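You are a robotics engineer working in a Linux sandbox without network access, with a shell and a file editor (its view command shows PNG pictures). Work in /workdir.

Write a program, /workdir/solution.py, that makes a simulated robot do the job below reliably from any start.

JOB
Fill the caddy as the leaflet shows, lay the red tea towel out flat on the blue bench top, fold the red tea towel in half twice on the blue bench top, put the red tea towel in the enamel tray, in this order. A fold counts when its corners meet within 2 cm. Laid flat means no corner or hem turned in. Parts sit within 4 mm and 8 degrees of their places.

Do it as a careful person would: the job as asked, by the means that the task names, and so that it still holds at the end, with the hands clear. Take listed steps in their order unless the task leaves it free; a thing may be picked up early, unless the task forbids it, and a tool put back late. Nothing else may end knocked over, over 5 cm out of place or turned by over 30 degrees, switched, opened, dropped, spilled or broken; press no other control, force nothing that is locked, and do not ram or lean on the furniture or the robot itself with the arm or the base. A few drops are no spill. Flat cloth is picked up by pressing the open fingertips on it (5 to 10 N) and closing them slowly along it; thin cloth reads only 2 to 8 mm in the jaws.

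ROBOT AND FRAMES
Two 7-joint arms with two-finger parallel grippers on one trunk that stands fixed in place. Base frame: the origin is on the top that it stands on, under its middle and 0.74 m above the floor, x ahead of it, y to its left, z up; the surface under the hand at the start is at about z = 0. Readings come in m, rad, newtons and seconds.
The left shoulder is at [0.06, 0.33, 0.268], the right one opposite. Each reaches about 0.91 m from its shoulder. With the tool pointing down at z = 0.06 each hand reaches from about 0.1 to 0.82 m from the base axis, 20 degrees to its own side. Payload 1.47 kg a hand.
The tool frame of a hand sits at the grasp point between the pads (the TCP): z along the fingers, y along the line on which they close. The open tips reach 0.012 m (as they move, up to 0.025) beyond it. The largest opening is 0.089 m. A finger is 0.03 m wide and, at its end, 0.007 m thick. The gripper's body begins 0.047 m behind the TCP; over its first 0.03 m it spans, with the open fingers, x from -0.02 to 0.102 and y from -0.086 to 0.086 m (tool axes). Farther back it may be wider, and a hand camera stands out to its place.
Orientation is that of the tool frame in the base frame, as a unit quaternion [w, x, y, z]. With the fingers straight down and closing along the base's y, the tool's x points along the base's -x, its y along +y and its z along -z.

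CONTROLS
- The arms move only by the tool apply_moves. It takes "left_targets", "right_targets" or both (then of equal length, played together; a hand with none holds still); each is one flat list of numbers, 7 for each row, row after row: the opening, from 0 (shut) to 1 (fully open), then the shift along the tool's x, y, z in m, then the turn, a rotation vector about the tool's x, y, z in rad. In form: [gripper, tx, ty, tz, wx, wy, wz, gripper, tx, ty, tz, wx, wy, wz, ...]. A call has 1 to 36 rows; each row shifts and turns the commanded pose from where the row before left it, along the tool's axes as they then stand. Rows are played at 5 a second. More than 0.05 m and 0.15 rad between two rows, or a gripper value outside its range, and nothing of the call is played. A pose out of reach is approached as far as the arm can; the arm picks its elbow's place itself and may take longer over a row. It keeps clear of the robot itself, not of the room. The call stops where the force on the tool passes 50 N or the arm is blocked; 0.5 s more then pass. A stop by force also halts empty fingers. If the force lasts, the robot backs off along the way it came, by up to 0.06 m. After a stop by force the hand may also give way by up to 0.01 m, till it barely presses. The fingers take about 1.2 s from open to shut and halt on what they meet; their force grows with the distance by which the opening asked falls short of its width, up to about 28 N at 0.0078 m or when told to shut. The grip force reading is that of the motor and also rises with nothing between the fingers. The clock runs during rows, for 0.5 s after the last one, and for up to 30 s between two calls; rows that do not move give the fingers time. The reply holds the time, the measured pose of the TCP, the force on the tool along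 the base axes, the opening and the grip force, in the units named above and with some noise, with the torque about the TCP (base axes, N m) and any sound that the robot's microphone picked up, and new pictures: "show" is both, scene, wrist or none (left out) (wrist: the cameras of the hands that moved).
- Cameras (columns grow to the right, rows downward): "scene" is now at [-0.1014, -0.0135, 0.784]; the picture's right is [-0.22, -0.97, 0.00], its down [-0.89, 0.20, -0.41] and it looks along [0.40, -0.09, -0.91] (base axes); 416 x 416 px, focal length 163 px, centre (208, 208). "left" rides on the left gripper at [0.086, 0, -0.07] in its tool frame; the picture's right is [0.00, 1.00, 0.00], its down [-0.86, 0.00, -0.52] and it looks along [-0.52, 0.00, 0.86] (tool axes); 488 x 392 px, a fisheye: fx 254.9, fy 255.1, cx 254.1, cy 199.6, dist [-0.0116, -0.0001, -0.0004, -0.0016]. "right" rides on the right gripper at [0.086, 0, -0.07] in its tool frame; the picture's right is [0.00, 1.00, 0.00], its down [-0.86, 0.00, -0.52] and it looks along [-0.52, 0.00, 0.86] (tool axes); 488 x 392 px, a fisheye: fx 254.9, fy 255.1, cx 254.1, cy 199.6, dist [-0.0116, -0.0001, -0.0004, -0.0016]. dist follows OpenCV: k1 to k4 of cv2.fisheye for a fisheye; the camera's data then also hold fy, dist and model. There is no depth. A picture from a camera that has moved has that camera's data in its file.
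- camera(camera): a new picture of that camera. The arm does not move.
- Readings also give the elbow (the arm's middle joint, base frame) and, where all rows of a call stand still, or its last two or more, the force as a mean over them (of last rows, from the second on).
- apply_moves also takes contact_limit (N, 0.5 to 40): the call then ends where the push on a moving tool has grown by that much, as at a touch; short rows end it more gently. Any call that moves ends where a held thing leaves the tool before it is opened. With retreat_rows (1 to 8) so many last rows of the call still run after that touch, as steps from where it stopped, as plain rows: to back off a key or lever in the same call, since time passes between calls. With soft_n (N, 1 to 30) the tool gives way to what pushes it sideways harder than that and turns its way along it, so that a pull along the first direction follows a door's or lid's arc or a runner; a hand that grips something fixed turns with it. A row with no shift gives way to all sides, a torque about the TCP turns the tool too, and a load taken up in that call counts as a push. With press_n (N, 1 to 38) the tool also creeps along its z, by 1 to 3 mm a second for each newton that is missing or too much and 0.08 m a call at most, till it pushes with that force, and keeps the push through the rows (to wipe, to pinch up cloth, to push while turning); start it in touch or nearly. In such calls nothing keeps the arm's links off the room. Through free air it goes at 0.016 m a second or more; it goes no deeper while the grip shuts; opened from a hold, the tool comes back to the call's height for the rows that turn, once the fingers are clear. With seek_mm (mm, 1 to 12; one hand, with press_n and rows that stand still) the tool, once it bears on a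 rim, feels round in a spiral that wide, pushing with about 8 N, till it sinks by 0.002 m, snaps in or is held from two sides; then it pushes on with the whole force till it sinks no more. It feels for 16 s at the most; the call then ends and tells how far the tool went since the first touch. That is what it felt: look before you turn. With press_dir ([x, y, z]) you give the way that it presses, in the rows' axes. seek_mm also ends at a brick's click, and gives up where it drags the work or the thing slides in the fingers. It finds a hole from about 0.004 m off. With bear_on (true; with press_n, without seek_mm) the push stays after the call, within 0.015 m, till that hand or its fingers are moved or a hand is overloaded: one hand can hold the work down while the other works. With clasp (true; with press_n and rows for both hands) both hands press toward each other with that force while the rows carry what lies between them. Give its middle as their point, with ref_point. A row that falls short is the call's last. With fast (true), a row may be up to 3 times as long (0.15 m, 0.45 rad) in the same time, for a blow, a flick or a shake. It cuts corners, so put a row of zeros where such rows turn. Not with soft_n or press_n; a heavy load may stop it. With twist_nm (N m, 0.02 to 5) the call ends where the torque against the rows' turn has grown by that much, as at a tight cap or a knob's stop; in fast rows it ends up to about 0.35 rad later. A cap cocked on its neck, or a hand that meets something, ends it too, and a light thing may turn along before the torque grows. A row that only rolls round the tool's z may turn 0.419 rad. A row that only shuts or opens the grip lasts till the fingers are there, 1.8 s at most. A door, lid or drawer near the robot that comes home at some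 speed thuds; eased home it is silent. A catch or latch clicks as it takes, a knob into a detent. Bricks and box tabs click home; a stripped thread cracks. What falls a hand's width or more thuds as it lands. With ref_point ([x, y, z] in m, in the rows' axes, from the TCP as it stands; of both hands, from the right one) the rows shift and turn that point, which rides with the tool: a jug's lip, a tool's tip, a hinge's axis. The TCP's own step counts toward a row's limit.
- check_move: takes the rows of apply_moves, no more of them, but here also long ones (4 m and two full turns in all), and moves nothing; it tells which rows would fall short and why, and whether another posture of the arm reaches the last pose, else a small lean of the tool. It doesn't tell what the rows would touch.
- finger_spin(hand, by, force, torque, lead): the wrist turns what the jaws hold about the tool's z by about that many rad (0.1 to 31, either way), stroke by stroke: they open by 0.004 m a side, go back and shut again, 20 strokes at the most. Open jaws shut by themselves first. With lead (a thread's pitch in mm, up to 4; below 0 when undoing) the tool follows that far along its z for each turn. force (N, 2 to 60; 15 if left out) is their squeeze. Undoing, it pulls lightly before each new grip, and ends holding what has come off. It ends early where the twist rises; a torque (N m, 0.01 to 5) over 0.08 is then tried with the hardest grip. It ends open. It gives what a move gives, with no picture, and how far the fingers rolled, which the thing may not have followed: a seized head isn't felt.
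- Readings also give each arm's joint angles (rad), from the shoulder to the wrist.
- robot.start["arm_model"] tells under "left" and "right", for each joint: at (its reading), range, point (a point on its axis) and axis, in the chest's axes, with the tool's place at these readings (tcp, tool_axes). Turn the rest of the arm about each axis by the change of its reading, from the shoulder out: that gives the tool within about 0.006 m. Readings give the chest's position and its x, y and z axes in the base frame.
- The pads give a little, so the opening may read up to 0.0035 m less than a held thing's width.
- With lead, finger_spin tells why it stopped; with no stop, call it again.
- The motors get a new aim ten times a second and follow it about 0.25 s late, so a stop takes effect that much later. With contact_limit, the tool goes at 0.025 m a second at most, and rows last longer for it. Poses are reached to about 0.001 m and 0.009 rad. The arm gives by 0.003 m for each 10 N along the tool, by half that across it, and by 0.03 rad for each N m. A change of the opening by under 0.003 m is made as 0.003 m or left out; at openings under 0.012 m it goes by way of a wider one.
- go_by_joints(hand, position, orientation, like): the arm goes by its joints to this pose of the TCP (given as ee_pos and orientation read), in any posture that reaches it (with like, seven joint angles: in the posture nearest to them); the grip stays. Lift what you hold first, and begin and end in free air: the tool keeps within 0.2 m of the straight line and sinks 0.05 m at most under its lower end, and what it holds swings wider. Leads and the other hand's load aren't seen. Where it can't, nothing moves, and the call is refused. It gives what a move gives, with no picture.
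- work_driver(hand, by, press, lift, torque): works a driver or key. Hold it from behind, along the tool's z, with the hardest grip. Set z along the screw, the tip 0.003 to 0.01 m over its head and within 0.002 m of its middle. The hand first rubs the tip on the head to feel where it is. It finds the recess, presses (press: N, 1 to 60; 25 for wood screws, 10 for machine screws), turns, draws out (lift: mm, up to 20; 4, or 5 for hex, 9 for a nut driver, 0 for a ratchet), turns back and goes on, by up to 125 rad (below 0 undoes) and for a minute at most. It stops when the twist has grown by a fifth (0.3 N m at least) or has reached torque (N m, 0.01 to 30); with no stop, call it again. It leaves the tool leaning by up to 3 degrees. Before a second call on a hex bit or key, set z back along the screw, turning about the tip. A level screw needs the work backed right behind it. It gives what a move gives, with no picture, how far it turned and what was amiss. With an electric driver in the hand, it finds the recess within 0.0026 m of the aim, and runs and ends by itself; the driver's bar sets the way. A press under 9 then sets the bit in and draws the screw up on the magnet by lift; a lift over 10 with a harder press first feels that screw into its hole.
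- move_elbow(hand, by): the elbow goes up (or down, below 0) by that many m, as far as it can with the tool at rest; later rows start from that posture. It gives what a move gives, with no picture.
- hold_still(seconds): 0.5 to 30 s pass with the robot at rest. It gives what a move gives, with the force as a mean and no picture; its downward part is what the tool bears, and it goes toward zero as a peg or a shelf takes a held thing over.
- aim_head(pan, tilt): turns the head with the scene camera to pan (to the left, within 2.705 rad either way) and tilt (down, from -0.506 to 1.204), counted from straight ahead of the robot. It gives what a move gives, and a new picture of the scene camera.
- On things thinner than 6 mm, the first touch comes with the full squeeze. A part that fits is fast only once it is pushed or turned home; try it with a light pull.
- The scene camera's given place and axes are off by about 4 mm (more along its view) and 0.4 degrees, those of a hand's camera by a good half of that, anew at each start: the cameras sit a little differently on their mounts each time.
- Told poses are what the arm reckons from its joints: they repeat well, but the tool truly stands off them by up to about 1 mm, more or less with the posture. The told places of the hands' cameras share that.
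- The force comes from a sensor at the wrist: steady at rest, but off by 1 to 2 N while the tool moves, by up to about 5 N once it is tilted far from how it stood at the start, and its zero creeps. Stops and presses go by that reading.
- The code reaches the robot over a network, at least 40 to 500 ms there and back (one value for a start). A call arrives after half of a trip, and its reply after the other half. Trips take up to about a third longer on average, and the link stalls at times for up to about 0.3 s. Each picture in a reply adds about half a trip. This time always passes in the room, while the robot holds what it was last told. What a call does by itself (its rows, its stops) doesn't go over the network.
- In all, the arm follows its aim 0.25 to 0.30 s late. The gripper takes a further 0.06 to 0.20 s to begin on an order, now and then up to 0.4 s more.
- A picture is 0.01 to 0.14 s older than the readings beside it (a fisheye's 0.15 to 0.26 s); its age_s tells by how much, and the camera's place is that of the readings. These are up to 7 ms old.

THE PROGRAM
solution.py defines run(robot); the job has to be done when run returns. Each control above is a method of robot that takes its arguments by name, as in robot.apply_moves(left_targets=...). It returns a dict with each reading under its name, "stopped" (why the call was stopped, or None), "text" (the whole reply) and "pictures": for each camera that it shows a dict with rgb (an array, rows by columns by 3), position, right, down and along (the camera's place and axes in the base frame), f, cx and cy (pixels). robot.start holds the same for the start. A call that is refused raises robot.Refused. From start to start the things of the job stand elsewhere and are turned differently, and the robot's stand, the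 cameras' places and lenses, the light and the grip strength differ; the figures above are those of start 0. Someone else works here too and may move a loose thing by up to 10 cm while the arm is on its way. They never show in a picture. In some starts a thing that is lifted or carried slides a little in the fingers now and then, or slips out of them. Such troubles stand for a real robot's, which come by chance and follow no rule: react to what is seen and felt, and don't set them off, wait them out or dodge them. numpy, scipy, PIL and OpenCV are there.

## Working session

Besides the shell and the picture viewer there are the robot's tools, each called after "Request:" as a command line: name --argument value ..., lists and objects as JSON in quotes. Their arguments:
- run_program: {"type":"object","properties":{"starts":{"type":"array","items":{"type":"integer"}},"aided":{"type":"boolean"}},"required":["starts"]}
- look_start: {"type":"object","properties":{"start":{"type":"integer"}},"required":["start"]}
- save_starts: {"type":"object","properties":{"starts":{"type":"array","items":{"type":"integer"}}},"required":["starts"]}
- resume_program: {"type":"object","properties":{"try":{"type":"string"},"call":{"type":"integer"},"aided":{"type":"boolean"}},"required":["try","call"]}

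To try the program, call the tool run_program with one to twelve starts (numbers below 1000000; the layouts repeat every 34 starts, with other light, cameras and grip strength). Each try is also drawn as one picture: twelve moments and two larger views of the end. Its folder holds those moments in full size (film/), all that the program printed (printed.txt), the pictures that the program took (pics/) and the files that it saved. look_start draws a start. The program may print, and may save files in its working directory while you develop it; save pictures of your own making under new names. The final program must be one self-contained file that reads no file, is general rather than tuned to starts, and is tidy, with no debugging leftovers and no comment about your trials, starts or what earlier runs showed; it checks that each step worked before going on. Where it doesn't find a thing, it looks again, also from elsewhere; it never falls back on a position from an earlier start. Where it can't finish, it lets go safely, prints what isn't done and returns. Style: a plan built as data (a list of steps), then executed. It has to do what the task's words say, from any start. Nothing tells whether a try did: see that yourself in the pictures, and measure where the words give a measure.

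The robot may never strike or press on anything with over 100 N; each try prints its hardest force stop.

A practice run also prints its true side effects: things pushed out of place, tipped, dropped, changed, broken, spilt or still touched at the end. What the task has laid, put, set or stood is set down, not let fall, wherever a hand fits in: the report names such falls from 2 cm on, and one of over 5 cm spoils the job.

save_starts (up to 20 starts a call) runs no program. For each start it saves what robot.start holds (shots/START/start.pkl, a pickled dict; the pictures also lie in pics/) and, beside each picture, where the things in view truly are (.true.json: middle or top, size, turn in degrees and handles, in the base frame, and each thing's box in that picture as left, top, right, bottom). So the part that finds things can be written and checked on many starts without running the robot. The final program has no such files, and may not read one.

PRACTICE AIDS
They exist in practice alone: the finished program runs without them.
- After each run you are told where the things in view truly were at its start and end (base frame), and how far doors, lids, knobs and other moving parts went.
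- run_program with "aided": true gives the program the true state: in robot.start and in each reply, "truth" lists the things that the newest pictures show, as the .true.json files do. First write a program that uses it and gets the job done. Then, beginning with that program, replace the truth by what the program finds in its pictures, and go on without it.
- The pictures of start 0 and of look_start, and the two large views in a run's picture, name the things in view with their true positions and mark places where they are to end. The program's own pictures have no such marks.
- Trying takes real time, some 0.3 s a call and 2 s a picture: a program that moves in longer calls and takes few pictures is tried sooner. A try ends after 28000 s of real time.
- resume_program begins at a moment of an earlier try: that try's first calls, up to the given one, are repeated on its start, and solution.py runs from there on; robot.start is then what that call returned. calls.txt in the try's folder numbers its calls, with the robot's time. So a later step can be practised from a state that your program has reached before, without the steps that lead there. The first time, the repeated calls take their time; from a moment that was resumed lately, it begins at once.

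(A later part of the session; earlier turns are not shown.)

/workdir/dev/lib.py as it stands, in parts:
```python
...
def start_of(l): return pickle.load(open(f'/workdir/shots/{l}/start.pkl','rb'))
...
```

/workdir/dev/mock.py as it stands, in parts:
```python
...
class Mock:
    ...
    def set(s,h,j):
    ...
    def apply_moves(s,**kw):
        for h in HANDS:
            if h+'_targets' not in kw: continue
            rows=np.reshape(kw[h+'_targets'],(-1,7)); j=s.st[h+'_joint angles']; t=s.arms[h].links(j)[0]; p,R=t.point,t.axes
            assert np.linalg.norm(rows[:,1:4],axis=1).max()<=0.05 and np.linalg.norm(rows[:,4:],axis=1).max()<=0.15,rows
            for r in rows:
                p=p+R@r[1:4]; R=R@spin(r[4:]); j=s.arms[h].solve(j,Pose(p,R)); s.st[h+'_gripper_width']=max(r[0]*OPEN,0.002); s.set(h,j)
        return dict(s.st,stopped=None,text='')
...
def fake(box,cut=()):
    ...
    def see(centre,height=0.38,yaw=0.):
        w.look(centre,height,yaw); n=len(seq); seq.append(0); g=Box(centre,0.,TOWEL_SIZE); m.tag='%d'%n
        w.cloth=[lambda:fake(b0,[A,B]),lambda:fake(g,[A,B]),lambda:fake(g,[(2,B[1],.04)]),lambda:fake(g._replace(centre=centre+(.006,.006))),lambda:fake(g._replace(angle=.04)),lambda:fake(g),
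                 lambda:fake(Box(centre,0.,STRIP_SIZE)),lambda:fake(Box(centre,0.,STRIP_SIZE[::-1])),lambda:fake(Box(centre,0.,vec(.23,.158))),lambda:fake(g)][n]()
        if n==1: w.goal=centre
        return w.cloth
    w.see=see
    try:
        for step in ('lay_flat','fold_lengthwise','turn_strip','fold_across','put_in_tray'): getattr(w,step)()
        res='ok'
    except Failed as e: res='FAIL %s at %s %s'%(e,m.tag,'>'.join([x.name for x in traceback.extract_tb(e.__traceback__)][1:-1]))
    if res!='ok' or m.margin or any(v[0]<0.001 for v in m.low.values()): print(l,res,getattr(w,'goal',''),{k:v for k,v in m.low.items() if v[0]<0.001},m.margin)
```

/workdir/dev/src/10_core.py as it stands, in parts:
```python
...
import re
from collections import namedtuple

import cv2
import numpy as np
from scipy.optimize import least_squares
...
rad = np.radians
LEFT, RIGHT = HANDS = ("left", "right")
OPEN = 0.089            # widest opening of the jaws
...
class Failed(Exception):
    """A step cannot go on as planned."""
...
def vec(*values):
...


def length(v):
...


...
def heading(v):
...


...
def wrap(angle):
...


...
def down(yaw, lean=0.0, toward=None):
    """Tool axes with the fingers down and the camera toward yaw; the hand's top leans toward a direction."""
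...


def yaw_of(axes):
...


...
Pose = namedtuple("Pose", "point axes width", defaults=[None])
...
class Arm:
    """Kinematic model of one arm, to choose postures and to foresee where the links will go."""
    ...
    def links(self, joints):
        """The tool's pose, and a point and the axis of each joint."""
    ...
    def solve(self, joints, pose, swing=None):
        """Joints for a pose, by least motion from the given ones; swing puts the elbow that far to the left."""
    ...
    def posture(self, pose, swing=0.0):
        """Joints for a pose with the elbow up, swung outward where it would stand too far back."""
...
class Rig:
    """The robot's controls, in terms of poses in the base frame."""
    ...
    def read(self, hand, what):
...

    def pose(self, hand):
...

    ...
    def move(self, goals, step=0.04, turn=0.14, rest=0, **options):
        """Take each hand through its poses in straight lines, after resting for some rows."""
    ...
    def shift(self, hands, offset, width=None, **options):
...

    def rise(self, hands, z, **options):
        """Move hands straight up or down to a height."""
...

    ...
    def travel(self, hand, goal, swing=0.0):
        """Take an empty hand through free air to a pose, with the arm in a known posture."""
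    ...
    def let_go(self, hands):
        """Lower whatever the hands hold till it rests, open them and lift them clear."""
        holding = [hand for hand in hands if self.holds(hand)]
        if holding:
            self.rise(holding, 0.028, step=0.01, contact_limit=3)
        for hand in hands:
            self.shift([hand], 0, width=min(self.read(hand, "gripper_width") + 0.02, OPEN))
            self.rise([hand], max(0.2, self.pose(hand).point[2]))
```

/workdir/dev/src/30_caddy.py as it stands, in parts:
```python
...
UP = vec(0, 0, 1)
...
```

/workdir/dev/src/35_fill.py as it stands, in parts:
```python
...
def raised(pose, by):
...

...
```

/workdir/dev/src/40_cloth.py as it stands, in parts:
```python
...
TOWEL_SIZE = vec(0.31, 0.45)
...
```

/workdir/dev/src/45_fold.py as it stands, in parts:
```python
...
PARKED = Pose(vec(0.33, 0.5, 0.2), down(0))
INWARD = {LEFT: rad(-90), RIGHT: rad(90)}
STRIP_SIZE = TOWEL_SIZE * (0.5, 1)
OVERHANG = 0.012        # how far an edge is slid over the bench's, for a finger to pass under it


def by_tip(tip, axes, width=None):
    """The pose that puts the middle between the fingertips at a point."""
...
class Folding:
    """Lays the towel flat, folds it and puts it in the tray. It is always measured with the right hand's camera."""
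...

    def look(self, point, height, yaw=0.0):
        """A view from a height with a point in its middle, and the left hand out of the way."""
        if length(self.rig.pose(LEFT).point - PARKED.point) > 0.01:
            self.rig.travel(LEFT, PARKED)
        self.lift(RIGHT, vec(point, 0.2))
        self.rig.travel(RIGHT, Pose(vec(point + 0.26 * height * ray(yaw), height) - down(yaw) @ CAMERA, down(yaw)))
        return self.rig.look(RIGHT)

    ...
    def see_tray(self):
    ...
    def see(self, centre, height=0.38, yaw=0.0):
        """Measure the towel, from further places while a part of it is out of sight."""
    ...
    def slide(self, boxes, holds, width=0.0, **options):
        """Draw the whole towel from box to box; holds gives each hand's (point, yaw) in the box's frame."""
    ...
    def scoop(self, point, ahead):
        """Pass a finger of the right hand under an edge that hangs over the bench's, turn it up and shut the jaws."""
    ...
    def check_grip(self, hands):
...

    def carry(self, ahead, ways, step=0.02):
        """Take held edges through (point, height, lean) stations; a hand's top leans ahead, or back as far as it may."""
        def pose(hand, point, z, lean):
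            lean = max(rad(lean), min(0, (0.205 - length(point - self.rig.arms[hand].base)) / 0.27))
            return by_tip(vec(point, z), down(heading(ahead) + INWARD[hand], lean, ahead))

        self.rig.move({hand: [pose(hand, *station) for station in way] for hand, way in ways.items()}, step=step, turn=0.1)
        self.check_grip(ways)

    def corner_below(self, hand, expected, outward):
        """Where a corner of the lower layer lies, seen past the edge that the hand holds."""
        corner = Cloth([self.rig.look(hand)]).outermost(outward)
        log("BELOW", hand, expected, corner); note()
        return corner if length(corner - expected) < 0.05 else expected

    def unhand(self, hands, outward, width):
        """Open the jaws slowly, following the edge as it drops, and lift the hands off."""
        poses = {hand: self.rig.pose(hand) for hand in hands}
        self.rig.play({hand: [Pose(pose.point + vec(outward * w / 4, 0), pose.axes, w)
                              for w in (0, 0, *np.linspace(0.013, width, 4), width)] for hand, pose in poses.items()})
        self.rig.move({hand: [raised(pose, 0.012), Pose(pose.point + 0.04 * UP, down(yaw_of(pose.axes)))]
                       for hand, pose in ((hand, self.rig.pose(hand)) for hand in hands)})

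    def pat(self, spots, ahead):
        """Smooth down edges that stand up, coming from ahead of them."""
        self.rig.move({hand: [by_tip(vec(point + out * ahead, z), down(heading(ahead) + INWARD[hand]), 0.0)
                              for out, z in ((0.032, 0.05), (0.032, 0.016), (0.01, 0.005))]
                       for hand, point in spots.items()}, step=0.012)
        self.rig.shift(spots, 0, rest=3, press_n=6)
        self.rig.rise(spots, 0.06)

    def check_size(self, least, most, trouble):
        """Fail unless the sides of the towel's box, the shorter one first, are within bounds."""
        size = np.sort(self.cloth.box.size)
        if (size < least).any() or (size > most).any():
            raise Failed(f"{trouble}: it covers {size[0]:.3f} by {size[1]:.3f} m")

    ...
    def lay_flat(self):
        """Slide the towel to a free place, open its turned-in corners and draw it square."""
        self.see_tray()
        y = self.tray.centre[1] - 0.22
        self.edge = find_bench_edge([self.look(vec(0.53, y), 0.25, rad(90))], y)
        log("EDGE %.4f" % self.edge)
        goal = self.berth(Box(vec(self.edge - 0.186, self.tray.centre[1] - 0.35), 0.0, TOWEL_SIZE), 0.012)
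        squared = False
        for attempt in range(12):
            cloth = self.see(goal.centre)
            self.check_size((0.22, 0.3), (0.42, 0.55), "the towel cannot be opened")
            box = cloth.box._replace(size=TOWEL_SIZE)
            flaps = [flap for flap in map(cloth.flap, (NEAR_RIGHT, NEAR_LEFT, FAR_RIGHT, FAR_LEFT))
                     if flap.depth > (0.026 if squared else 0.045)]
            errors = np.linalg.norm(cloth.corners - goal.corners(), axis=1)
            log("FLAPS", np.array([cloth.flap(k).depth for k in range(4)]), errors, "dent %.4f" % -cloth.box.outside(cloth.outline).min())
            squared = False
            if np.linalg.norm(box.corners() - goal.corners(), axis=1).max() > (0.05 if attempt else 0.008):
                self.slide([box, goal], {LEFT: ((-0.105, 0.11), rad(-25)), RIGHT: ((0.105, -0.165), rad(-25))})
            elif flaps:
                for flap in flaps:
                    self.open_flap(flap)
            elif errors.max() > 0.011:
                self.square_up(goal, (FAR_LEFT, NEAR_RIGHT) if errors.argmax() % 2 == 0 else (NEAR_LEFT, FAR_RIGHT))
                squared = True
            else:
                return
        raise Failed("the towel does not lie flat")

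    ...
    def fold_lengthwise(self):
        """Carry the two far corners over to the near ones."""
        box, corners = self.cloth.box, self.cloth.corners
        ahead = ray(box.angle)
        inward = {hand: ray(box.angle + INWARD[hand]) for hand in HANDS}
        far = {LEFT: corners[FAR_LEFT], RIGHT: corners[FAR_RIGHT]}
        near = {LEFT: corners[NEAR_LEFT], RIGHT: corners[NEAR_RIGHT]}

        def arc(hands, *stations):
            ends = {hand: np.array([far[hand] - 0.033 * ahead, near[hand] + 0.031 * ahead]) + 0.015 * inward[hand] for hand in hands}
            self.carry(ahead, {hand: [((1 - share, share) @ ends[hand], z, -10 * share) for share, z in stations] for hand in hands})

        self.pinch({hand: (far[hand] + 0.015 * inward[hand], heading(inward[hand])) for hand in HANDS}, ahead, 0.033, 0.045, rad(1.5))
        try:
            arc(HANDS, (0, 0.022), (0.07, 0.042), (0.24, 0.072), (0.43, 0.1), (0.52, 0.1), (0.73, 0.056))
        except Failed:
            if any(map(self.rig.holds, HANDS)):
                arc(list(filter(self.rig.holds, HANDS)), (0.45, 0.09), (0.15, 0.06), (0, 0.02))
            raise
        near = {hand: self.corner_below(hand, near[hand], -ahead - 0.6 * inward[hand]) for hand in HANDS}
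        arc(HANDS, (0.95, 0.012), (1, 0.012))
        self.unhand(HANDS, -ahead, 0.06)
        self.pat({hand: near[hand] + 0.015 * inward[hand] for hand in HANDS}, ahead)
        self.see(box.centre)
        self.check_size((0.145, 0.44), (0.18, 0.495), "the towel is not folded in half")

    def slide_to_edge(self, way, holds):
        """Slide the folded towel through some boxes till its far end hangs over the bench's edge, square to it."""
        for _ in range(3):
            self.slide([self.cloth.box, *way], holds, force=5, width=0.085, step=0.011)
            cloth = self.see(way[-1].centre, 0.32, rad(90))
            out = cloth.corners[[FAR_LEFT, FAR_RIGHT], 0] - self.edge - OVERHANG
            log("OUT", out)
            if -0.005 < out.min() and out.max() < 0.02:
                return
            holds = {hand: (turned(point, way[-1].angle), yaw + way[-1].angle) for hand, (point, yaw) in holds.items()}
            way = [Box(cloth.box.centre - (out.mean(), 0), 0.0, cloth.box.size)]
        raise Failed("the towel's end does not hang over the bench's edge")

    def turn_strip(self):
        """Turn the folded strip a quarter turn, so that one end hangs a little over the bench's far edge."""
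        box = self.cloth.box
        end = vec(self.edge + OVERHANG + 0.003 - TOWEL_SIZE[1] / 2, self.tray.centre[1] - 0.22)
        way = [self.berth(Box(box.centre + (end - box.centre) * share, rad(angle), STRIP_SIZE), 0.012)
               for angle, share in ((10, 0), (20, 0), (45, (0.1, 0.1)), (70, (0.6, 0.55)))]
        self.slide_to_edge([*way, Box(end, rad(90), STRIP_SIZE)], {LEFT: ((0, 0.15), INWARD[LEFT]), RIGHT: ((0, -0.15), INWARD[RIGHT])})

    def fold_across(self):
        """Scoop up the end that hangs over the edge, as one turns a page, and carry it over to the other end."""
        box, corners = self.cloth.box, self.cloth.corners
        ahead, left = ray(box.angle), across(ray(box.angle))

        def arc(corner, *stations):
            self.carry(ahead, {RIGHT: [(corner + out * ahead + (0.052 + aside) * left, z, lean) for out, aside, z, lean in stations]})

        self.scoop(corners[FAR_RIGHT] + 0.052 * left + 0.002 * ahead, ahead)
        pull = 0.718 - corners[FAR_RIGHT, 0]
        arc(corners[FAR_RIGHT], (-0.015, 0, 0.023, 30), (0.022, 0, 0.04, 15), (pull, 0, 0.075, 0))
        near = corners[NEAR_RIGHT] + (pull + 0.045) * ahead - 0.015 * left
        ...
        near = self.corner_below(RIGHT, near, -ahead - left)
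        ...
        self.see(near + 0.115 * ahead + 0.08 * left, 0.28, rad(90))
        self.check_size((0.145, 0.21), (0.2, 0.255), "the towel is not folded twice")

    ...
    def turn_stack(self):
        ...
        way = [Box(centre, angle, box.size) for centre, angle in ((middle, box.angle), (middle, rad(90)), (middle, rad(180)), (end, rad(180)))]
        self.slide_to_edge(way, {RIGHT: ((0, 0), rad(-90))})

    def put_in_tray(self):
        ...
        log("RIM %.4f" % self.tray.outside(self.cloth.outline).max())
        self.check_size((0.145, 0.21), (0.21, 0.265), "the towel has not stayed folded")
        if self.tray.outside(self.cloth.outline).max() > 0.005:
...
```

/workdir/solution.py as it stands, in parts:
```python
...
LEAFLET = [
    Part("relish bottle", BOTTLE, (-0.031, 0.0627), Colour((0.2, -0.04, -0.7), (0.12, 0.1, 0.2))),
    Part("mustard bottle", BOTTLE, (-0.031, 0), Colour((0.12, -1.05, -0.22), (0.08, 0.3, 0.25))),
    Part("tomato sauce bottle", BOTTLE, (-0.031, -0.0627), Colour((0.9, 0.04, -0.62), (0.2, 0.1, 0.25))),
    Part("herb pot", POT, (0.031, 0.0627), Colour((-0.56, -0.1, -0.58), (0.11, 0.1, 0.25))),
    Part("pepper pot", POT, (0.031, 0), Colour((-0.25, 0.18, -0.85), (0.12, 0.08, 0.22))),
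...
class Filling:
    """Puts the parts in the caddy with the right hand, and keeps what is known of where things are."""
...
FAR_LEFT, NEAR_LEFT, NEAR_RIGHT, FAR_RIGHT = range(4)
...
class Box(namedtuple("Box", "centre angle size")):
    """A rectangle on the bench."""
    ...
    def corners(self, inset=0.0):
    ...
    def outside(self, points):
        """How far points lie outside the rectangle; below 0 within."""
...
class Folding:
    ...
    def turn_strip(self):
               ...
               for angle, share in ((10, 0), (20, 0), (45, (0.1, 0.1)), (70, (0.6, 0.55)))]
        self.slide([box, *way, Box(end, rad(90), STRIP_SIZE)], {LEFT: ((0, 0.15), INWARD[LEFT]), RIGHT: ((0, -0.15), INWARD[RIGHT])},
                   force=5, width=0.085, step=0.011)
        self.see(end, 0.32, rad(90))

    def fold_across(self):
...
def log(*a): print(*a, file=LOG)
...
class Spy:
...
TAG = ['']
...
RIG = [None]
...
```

```bash
cd /workdir && python3 - <<'E'
p='/workdir/dev/src/45_fold.py'; s=open(p).read()
old=s[s.index('    def slide_to_edge('):s.index('    def turn_strip(')]
new='''    def hang_over_edge(self, centre=None):
        """See that the folded towel's far end hangs a little over the bench's edge; slide it till it does."""
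        for _ in range(3):
            cloth = self.see(self.cloth.box.centre if centre is None else centre, 0.32, rad(90))
            box, out = cloth.box, cloth.corners[[FAR_LEFT, FAR_RIGHT], 0] - self.edge - OVERHANG
            log("OUT", out)
            if -0.006 < out.min() and out.max() < 0.02:
                return
            if self.tray.outside(cloth.outline).min() < 0:
                break
            self.slide([box, Box(box.centre - (out.mean() - 0.003, 0), 0.0, box.size)],
                       {RIGHT: ((box.size[0] / 2 - 0.12, 0), INWARD[RIGHT])}, **SPREAD)
        raise Failed("the towel's end does not hang over the bench's edge")

'''
s=s.replace(old,new)
s=s.replace('''        self.slide_to_edge([*way, Box(end, rad(90), STRIP_SIZE)], {LEFT: ((0, 0.15), INWARD[LEFT]), RIGHT: ((0, -0.15), INWARD[RIGHT])})
''','''        self.slide([box, *way, Box(end, rad(90), STRIP_SIZE)],
                   {LEFT: ((0, 0.15), INWARD[LEFT]), RIGHT: ((0, -0.15), INWARD[RIGHT])}, **SPREAD)
        self.hang_over_edge(end)
''')
s=s.replace('''        self.slide_to_edge(way, {RIGHT: ((0, 0), rad(-90))})
''','''        self.slide([box, *way], {RIGHT: ((0, 0), rad(-90))}, **SPREAD)
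        self.hang_over_edge(end)
''')
s=s.replace('''for a finger to pass under it
''','''for a finger to pass under it
SPREAD = dict(width=0.085, force=5, step=0.011)     # open fingertips slide folded layers as one
FLAT, FOLDED_ONCE, FOLDED_TWICE = ((0.22, 0.3), (0.42, 0.55)), ((0.145, 0.43), (0.185, 0.5)), ((0.145, 0.21), (0.205, 0.26))
''')
s=s.replace('''    def check_size(self, least, most, trouble):
        """Fail unless the sides of the towel's box, the shorter one first, are within bounds."""
        size = np.sort(self.cloth.box.size)
        if (size < least).any() or (size > most).any():''','''    def check_size(self, bounds, trouble):
        """Fail unless the sides of the towel's box, the shorter one first, are within bounds."""
        size = np.sort(self.cloth.box.size)
        if (size < bounds[0]).any() or (size > bounds[1]).any():''')
s=s.replace('check_size((0.22, 0.3), (0.42, 0.55),','check_size(FLAT,').replace('check_size((0.145, 0.44), (0.18, 0.495),','check_size(FOLDED_ONCE,')
s=s.replace('check_size((0.145, 0.21), (0.2, 0.255),','check_size(FOLDED_TWICE,').replace('check_size((0.145, 0.21), (0.21, 0.265),','check_size(FOLDED_TWICE,')
s=s.replace('''        self.scoop(corners[FAR_RIGHT] + 0.052''','''        self.check_size(FOLDED_ONCE, "the first fold has not held")
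        self.scoop(corners[FAR_RIGHT] + 0.052''')
s=s.replace('''        box = self.cloth.box
        self.see_tray()
''','''        box = self.cloth.box
        self.check_size(FOLDED_TWICE, "the second fold has not held")
        self.see_tray()
''')
s=s.replace('''        if length(self.rig.pose(LEFT).point - PARKED.point) > 0.01:
            self.rig.travel(LEFT, PARKED)
''','''        self.park()
''')
s=s.replace('''    def look(self, point, height''','''    def park(self):
        if length(self.rig.pose(LEFT).point - PARKED.point) > 0.01:
            self.rig.travel(LEFT, PARKED)

    def look(self, point, height''')
open(p,'w').write(s)

p='/workdir/dev/src/10_core.py'; s=open(p).read()
s=s.replace('''            self.rise([hand], max(0.2, self.pose(hand).point[2]))''','''            point = self.pose(hand).point
            self.rise([hand], max(point[2], 0.2 if length(point[:2] - self.arms[hand].base) > 0.3 or point[1] < -0.5 else 0.09))''')
s=s.replace('from collections import namedtuple\n','from collections import namedtuple\nfrom contextlib import suppress\nfrom functools import partial\n')
open(p,'w').write(s)

open('/workdir/dev/src/90_main.py','w').write('''

# ---------------------------------------------------------------- the job

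Step = namedtuple("Step", "goal action before_retry", defaults=[None])


def plan(rig):
    """The job's steps. Each one checks its own result; one that may be tried again tells what must come first."""
    filling = Filling(rig)
    folding = Folding(rig, filling)
    return [
        Step("take the left hand out of the way", folding.park),
        *(Step(f"put the {part.name} in the caddy", partial(filling.put, part)) for part in LEAFLET),
        Step("lay the towel out flat", folding.lay_flat, folding.park),
        Step("fold the towel in half", folding.fold_lengthwise, folding.lay_flat),
        Step("turn the folded towel to the bench's edge", folding.turn_strip),
        Step("fold the towel in half again", folding.fold_across, folding.hang_over_edge),
        Step("turn the towel's hems to the bench's edge", folding.turn_stack),
        Step("put the towel in the tray", folding.put_in_tray, folding.hang_over_edge),
    ]


def execute(rig, step):
    for retries in (2, 1, 0):
        try:
            TAG[0] = step.goal; log("STEP", step.goal, "call", rig.robot.n)
            return step.action()
        except Failed as failure:
            if not (retries and step.before_retry):
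                raise
            print(f"Trying again to {step.goal}: {failure}.")
            log("RETRY", failure)
            rig.let_go(HANDS)
            step.before_retry()


def run(robot):
    rig = Rig(robot)
    RIG[0] = rig
    steps = plan(rig)
    for index, step in enumerate(steps):
        try:
            execute(rig, step)
        except (Failed, robot.Refused) as failure:
            log("FAILED", traceback.format_exc())
            with suppress(Failed, robot.Refused):
                rig.let_go(HANDS)
            print(f"Stopped: {failure}. Not done: {'; '.join(rest.goal for rest in steps[index:])}.")
            return
    print("The caddy is filled, and the towel lies folded in the tray.")
''')
E
cat > dev/build.sh <<'E'
#!/bin/bash
# build.sh 'line'...  : dev build with a custom run(); 'main' : the real run() with logging; no arguments: the final program
cd /workdir
if [ $# -eq 0 ]; then python3 dev/final.py; else
cat dev/src/[1-9]*.py > solution.py
{ echo; echo 'main=run'; echo 'def run(robot):'; echo '    robot=Spy(robot)'; echo '    try:'; for l in "$@"; do echo "        $l"; done; echo '    except Exception: log("CRASH",traceback.format_exc())'; } >> solution.py
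fi; python3 -m py_compile solution.py
E
python3 - <<'E'
p='/workdir/dev/mock.py'; s=open(p).read()
s=s.replace("s.st[h+'_gripper_width']=max(r[0]*OPEN,0.002); s.set(h,j)","s.st[h+'_gripper_width']=max(r[0]*OPEN,0.002); s.st[h+'_finger_force']=20; s.set(h,j)")
s=s.replace("lambda:fake(Box(centre,0.,vec(.23,.158))),lambda:fake(g)][n]()","lambda:fake(Box(centre,0.,vec(.235,.165))),lambda:fake(Box(centre,0.,vec(.235,.165))),lambda:fake(Box(centre,0.,vec(.235,.165)))][n]()")
s=s.replace("lambda:fake(Box(centre,0.,STRIP_SIZE)),lambda","lambda:fake(Box(centre-(.075,0),0.,STRIP_SIZE)),lambda")
s=s.replace("    w.see=see\n","    w.see=see; w.corner_below=lambda h,e,o:e\n").replace("'fold_across','put_in_tray'","'fold_across','turn_stack','put_in_tray'")
open(p,'w').write(s)
E
python3 dev/mock.py 2>&1 | head -40 | cut -c1-250
```

```text
0 FAIL the towel is not folded in half: it covers 0.310 by 0.450 m at 3 fold_lengthwise [ 0.412 -0.305] {'1': (-0.001, 'l', [0.54, -0.08, 0.03])} {}
1 FAIL the towel is not folded in half: it covers 0.310 by 0.450 m at 3 fold_lengthwise [ 0.412 -0.246] {} {'2': ('right', 3, -0.0)}
2 FAIL the towel is not folded in half: it covers 0.310 by 0.450 m at 3 fold_lengthwise [ 0.412 -0.298] {'1': (-0.0, 'l', [0.54, -0.08, 0.03])} {}
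3 FAIL the towel is not folded in half: it covers 0.310 by 0.450 m at 3 fold_lengthwise [ 0.412 -0.305] {'1': (-0.001, 'l', [0.54, -0.08, 0.03])} {}
4 FAIL the towel is not folded in half: it covers 0.310 by 0.450 m at 3 fold_lengthwise [ 0.412 -0.305] {'1': (-0.001, 'l', [0.54, -0.08, 0.03])} {}
5 FAIL the towel is not folded in half: it covers 0.310 by 0.450 m at 3 fold_lengthwise [ 0.412 -0.255] {} {}
6 FAIL the towel is not folded in half: it covers 0.310 by 0.450 m at 3 fold_lengthwise [ 0.412 -0.205] {} {'2': ('right', 3, -0.05)}
7 FAIL the towel is not folded in half: it covers 0.310 by 0.450 m at 3 fold_lengthwise [ 0.362 -0.304] {} {}
8 FAIL the towel is not folded in half: it covers 0.310 by 0.450 m at 3 fold_lengthwise [ 0.412 -0.254] {} {}
9 FAIL the towel is not folded in half: it covers 0.310 by 0.450 m at 3 fold_lengthwise [ 0.412 -0.305] {'1': (-0.001, 'l', [0.54, -0.08, 0.03])} {}
10 FAIL the towel is not folded in half: it covers 0.310 by 0.450 m at 3 fold_lengthwise [ 0.412 -0.305] {'1': (-0.001, 'l', [0.54, -0.08, 0.03])} {}
11 FAIL the towel is not folded in half: it covers 0.310 by 0.450 m at 3 fold_lengthwise [ 0.412 -0.255] {} {}
12 FAIL the towel is not folded in half: it covers 0.310 by 0.450 m at 3 fold_lengthwise [ 0.412 -0.305] {'1': (-0.001, 'l', [0.54, -0.08, 0.03])} {}
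13 FAIL the towel is not folded in half: it covers 0.310 by 0.450 m at 3 fold_lengthwise [ 0.412 -0.303] {'1': (-0.0, 'l', [0.55, -0.08, 0.03])} {}
14 FAIL the towel is not folded in half: it covers 0.310 by 0.450 m at 3 fold_lengthwise [ 0.412 -0.305] {'1': (-0.001, 'l', [0.54, -0.08, 0.03])} {}
15 FAIL the towel is not folded in half: it covers 0.310 by 0.450 m at 3 fold_lengthwise [ 0.412 -0.305] {'1': (-0.001, 'l', [0.54, -0.08, 0.03])} {}
16 FAIL the towel is not folded in half: it covers 0.310 by 0.450 m at 3 fold_lengthwise [ 0.412 -0.205] {} {'2': ('right', 3, -0.05)}
17 FAIL the towel is not folded in half: it covers 0.310 by 0.450 m at 3 fold_lengthwise [ 0.412 -0.305] {'1': (-0.001, 'l', [0.54, -0.08, 0.03])} {}
18 FAIL the towel is not folded in half: it covers 0.310 by 0.450 m at 3 fold_lengthwise [ 0.412 -0.305] {'1': (-0.001, 'l', [0.54, -0.08, 0.03])} {}
19 FAIL the towel is not folded in half: it covers 0.310 by 0.450 m at 3 fold_lengthwise [ 0.412 -0.305] {'1': (-0.001, 'l', [0.54, -0.08, 0.03])} {}
20 FAIL the towel is not folded in half: it covers 0.310 by 0.450 m at 3 fold_lengthwise [ 0.412 -0.305] {'1': (-0.001, 'l', [0.54, -0.08, 0.03])} {}
21 FAIL the towel is not folded in half: it covers 0.310 by 0.450 m at 3 fold_lengthwise [ 0.412 -0.305] {'1': (-0.001, 'l', [0.54, -0.08, 0.03])} {}
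22 FAIL the towel is not folded in half: it covers 0.310 by 0.450 m at 3 fold_lengthwise [ 0.412 -0.305] {'1': (-0.001, 'l', [0.54, -0.08, 0.03])} {}
23 FAIL the towel is not folded in half: it covers 0.310 by 0.450 m at 3 fold_lengthwise [ 0.362 -0.255] {} {'2': ('right', 3, -0.01)}
24 FAIL the towel is not folded in half: it covers 0.310 by 0.450 m at 3 fold_lengthwise [ 0.412 -0.305] {'1': (-0.001, 'l', [0.54, -0.08, 0.03])} {}
25 FAIL the towel is not folded in half: it covers 0.310 by 0.450 m at 3 fold_lengthwise [ 0.412 -0.299] {'1': (-0.0, 'l', [0.54, -0.08, 0.03])} {}
26 FAIL the towel is not folded in half: it covers 0.310 by 0.450 m at 3 fold_lengthwise [ 0.412 -0.305] {'1': (-0.001, 'l', [0.54, -0.08, 0.03])} {}
27 FAIL the towel is not folded in half: it covers 0.310 by 0.450 m at 3 fold_lengthwise [ 0.412 -0.302] {'1': (0.0, 'l', [0.52, -0.08, 0.03])} {}
28 FAIL the towel is not folded in half: it covers 0.310 by 0.450 m at 3 fold_lengthwise [ 0.412 -0.301] {'1': (-0.0, 'l', [0.52, -0.08, 0.03])} {}
29 FAIL the towel is not folded in half: it covers 0.310 by 0.450 m at 3 fold_lengthwise [ 0.412 -0.305] {'1': (-0.001, 'l', [0.54, -0.08, 0.03])} {}
30 FAIL the towel is not folded in half: it covers 0.310 by 0.450 m at 3 fold_lengthwise [ 0.412 -0.3  ] {'1': (-0.0, 'l', [0.53, -0.08, 0.03])} {}
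31 FAIL the towel is not folded in half: it covers 0.310 by 0.450 m at 3 fold_lengthwise [ 0.412 -0.205] {} {'2': ('right', 3, -0.05)}
32 FAIL the towel is not folded in half: it covers 0.310 by 0.450 m at 3 fold_lengthwise [ 0.412 -0.303] {'1': (-0.0, 'l', [0.55, -0.08, 0.03])} {}
33 FAIL the arms have no room for a move at 2 fold_lengthwise>unhand>move>play [ 0.362 -0.248] {} {'2': ('right', 3, -0.04)}
```

```bash
cd /workdir && grep -h -A3 "GUESS" runs/065_start{2,6,7}/log.txt | grep apply | cut -c1-120; grep -h -A3 "landed" runs/065_start{6,7}/log.txt | grep "apply r" | cut -c1-120; python3 - <<'E'
exec(open('/workdir/dev/lib.py').read())
st=start_of(29); a=Arm(st,RIGHT); print(a.limits[3])
for p,lean in [((0.3015,-0.2076,0.0408),-20),((0.3093,-0.2076,0.0408),-20),((0.31,-0.215,0.041),-20),((0.275,-0.415,0.037),-3),((0.275,-0.415,0.037),-10),((0.225,-0.47,0.037),0),((0.225,-0.51,0.037),-5)]:
    P=Pose(vec(p),down(rad(90),rad(lean),vec(1,0))); b=heading(P.point[:2]-a.base)
    j=a.solve(vec(b,0.1,0,2.0,0,1.1,-wrap(rad(90)-b)),P,0.0); pts=a.links(j)[1]
    print(p,lean,j.round(2),'elb',pts[3].round(3),'wrist r %.3f'%length(pts[5,:2]-a.base), a.posture(P) is not None)
E
```

```text
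  #208 apply r [0.3224, -0.2155, 0.0397] F [0.5, 0.7, -0.1] w 0.0028 28.0 t 416.1 elb [ 0.03 -0.29  0.56]
  #209 apply r [0.3106, -0.2155, 0.0403] F [0.4, 0.1, -0.4] w 0.0504 0.1 t 418.0 elb [ 0.01 -0.3   0.56]
  #210 apply r [0.3099, -0.2152, 0.0806] F [0.2, -0.2, 0.0] w 0.0504 0.1 t 419.5 elb [ 0.02 -0.4   0.56]
  #234 apply r [0.3249, -0.121, 0.04] F [0.2, -0.3, 0.5] w 0.0028 23.2 t 416.0 elb [ 0.08 -0.31  0.56]
  #235 apply r [0.3113, -0.1212, 0.04] F [-0.4, -0.2, 0.5] w 0.0504 0.0 t 417.8 elb [ 0.07 -0.31  0.56]
  #236 apply r [0.3109, -0.121, 0.0801] F [-0.2, -0.5, 0.7] w 0.0504 0.0 t 419.2 elb [ 0.06 -0.34  0.56]
  #193 apply r [0.3226, -0.2141, 0.0402] F [0.2, 0.2, 0.1] w 0.0028 27.9 t 389.6 elb [ 0.03 -0.3   0.56]
  #194 apply r [0.3097, -0.2139, 0.0404] F [-0.1, 0.2, 0.0] w 0.0496 0.1 t 391.6 elb [ 0.01 -0.3   0.56]
  #195 apply r [0.3103, -0.2142, 0.0802] F [-0.3, 0.3, 0.0] w 0.0496 0.0 t 393.2 elb [ 0.02 -0.4   0.56]
  #205 apply r [0.2681, -0.4199, 0.0357] F [-0.2, -0.3, 0.2] w 0.0596 0.1 t 352.5 elb [-0.01 -0.31  0.56]
  #164 apply r [0.2172, -0.5179, 0.0343] F [-0.1, 0.5, 0.2] w 0.06 0.1 t 321.9 elb [ 0.   -0.31  0.56]
[-0.0524  3.1591]
(0.3015, -0.2076, 0.0408) -20 [ 0.36 -0.29 -0.07  3.06 -1.3   0.12 -0.01] elb [ 0.03  -0.345  0.564] wrist r 0.163 True
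(0.3093, -0.2076, 0.0408) -20 [ 0.33 -0.26 -0.06  3.03 -1.31  0.11 -0.  ] elb [ 0.038 -0.341  0.565] wrist r 0.171 True
(0.31, -0.215, 0.041) -20 [ 0.3  -0.27 -0.07  3.04 -1.32  0.1  -0.03] elb [ 0.035 -0.341  0.564] wrist r 0.168 True
(0.275, -0.415, 0.037) -3 [-0.38 -0.42 -0.    3.13  0.05  0.39 -2.  ] elb [-0.008 -0.303  0.557] wrist r 0.143 False
(0.275, -0.415, 0.037) -10 [-0.37 -0.49  0.01  3.21  0.26  0.26 -2.18] elb [-0.024 -0.297  0.552] wrist r 0.118 False
(0.225, -0.47, 0.037) 0 [-0.7  -0.47 -0.    3.14 -0.    0.48 -2.27] elb [-0.005 -0.274  0.553] wrist r 0.140 False
(0.225, -0.51, 0.037) -5 [-0.84 -0.36 -0.01  3.09  0.17  0.37 -2.58] elb [ 0.023 -0.289  0.561] wrist r 0.155 True
```

```bash
cd /workdir && python3 - <<'E'
p='/workdir/dev/src/45_fold.py'; s=open(p).read()
old=s[s.index('    def carry('):s.index('    def corner_below(')]
new='''    def station(self, hand, ahead, point, z, lean=0):
        """Fingertips at a place, with the hand's top leaning ahead by some degrees, or as the nearness of its base asks."""
        least = (0.235 - length(point - self.rig.arms[hand].base)) / 0.3
        return by_tip(vec(point, z), down(heading(ahead) + INWARD[hand], max(rad(lean), least), ahead), 0.0)

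    def carry(self, ahead, ways, step=0.02):
        """Take held edges through stations, and feel that they are still held."""
        self.rig.move({hand: [self.station(hand, ahead, *station) for station in way] for hand, way in ways.items()},
                      step=step, turn=0.1)
        self.check_grip(ways)

'''
s=s.replace(old,new)
s=s.replace('''        self.rig.move({hand: [raised(pose, 0.012), Pose(pose.point + 0.04 * UP, down(yaw_of(pose.axes)))]
                       for hand, pose in ((hand, self.rig.pose(hand)) for hand in hands)})
''','''        self.rig.shift(hands, 0.04 * UP, step=0.014)
''')
s=s.replace('''        self.rig.move({hand: [by_tip(vec(point + out * ahead, z), down(heading(ahead) + INWARD[hand]), 0.0)
                              for out, z in ((0.032, 0.05), (0.032, 0.016), (0.01, 0.005))]
                       for hand, point in spots.items()}, step=0.012)
''','''        way = ((0.032, 0.05), (0.032, 0.016), (0.01, 0.005))
        self.rig.move({hand: [self.station(hand, ahead, point + out * ahead, z) for out, z in way]
                       for hand, point in spots.items()}, step=0.012)
''')
open(p,'w').write(s)
p='/workdir/dev/mock.py'; s=open(p).read()
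a=s.index("        w.look(centre,height,yaw); n=len(seq)"); b=s.index("        if n==1: w.goal")
s=s[:a]+'''        w.look(centre,height,yaw); n=len(seq); seq.append(0); g=Box(centre,0.,TOWEL_SIZE); m.tag='%s%d'%(step[:6],n)
        if step=='lay_flat': w.cloth=[lambda:fake(b0,[A,B]),lambda:fake(g,[A,B]),lambda:fake(g._replace(angle=.05)),lambda:fake(g._replace(centre=centre+(.009,.009))),lambda:fake(g._replace(angle=-.05)),lambda:fake(g)][n]()
        elif step=='fold_lengthwise': w.cloth=fake(Box(centre-(.075,0),0.,STRIP_SIZE))
        elif step=='turn_strip': w.cloth=fake(Box(centre,0.,STRIP_SIZE[::-1]))
        else: w.cloth=fake(Box(centre,0.,vec(.235,.165)))
'''+s[b:]
s=s.replace("v[0]<0.001","v[0]<-0.002")
open(p,'w').write(s)
E
python3 dev/mock.py 2>&1 | head -14 | cut -c1-220
```

```text
6 FAIL a pose is out of the right arm's reach at turn_s9 put_in_tray>carry>move>play [ 0.412 -0.205] {} {}
16 FAIL a pose is out of the right arm's reach at turn_s9 put_in_tray>carry>move>play [ 0.412 -0.205] {} {}
31 FAIL a pose is out of the right arm's reach at turn_s9 put_in_tray>carry>move>play [ 0.412 -0.205] {} {}
```

```bash
cd /workdir && python3 - <<'E'
p='/workdir/dev/src/45_fold.py'; s=open(p).read()
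old=s[s.index('    def station('):s.index('    def carry(')]
new='''    def station(self, hand, ahead, point, z, lean=0):
        """Fingertips at a place, with the hand's top leaning ahead by some degrees, as far as the arm's reach allows."""
        limits = (vec(0.235, 0.725) - length(point - self.rig.arms[hand].base)) / 0.3
        return by_tip(vec(point, z), down(heading(ahead) + INWARD[hand], np.clip(rad(lean), *limits), ahead), 0.0)

'''
s=s.replace(old,new)
open(p,'w').write(s)
E
python3 dev/mock.py 2>&1 | head -14 | cut -c1-220; rm dev/src/97_exp.py; dev/build.sh 'main(robot)'
```

```text
(no output)
```

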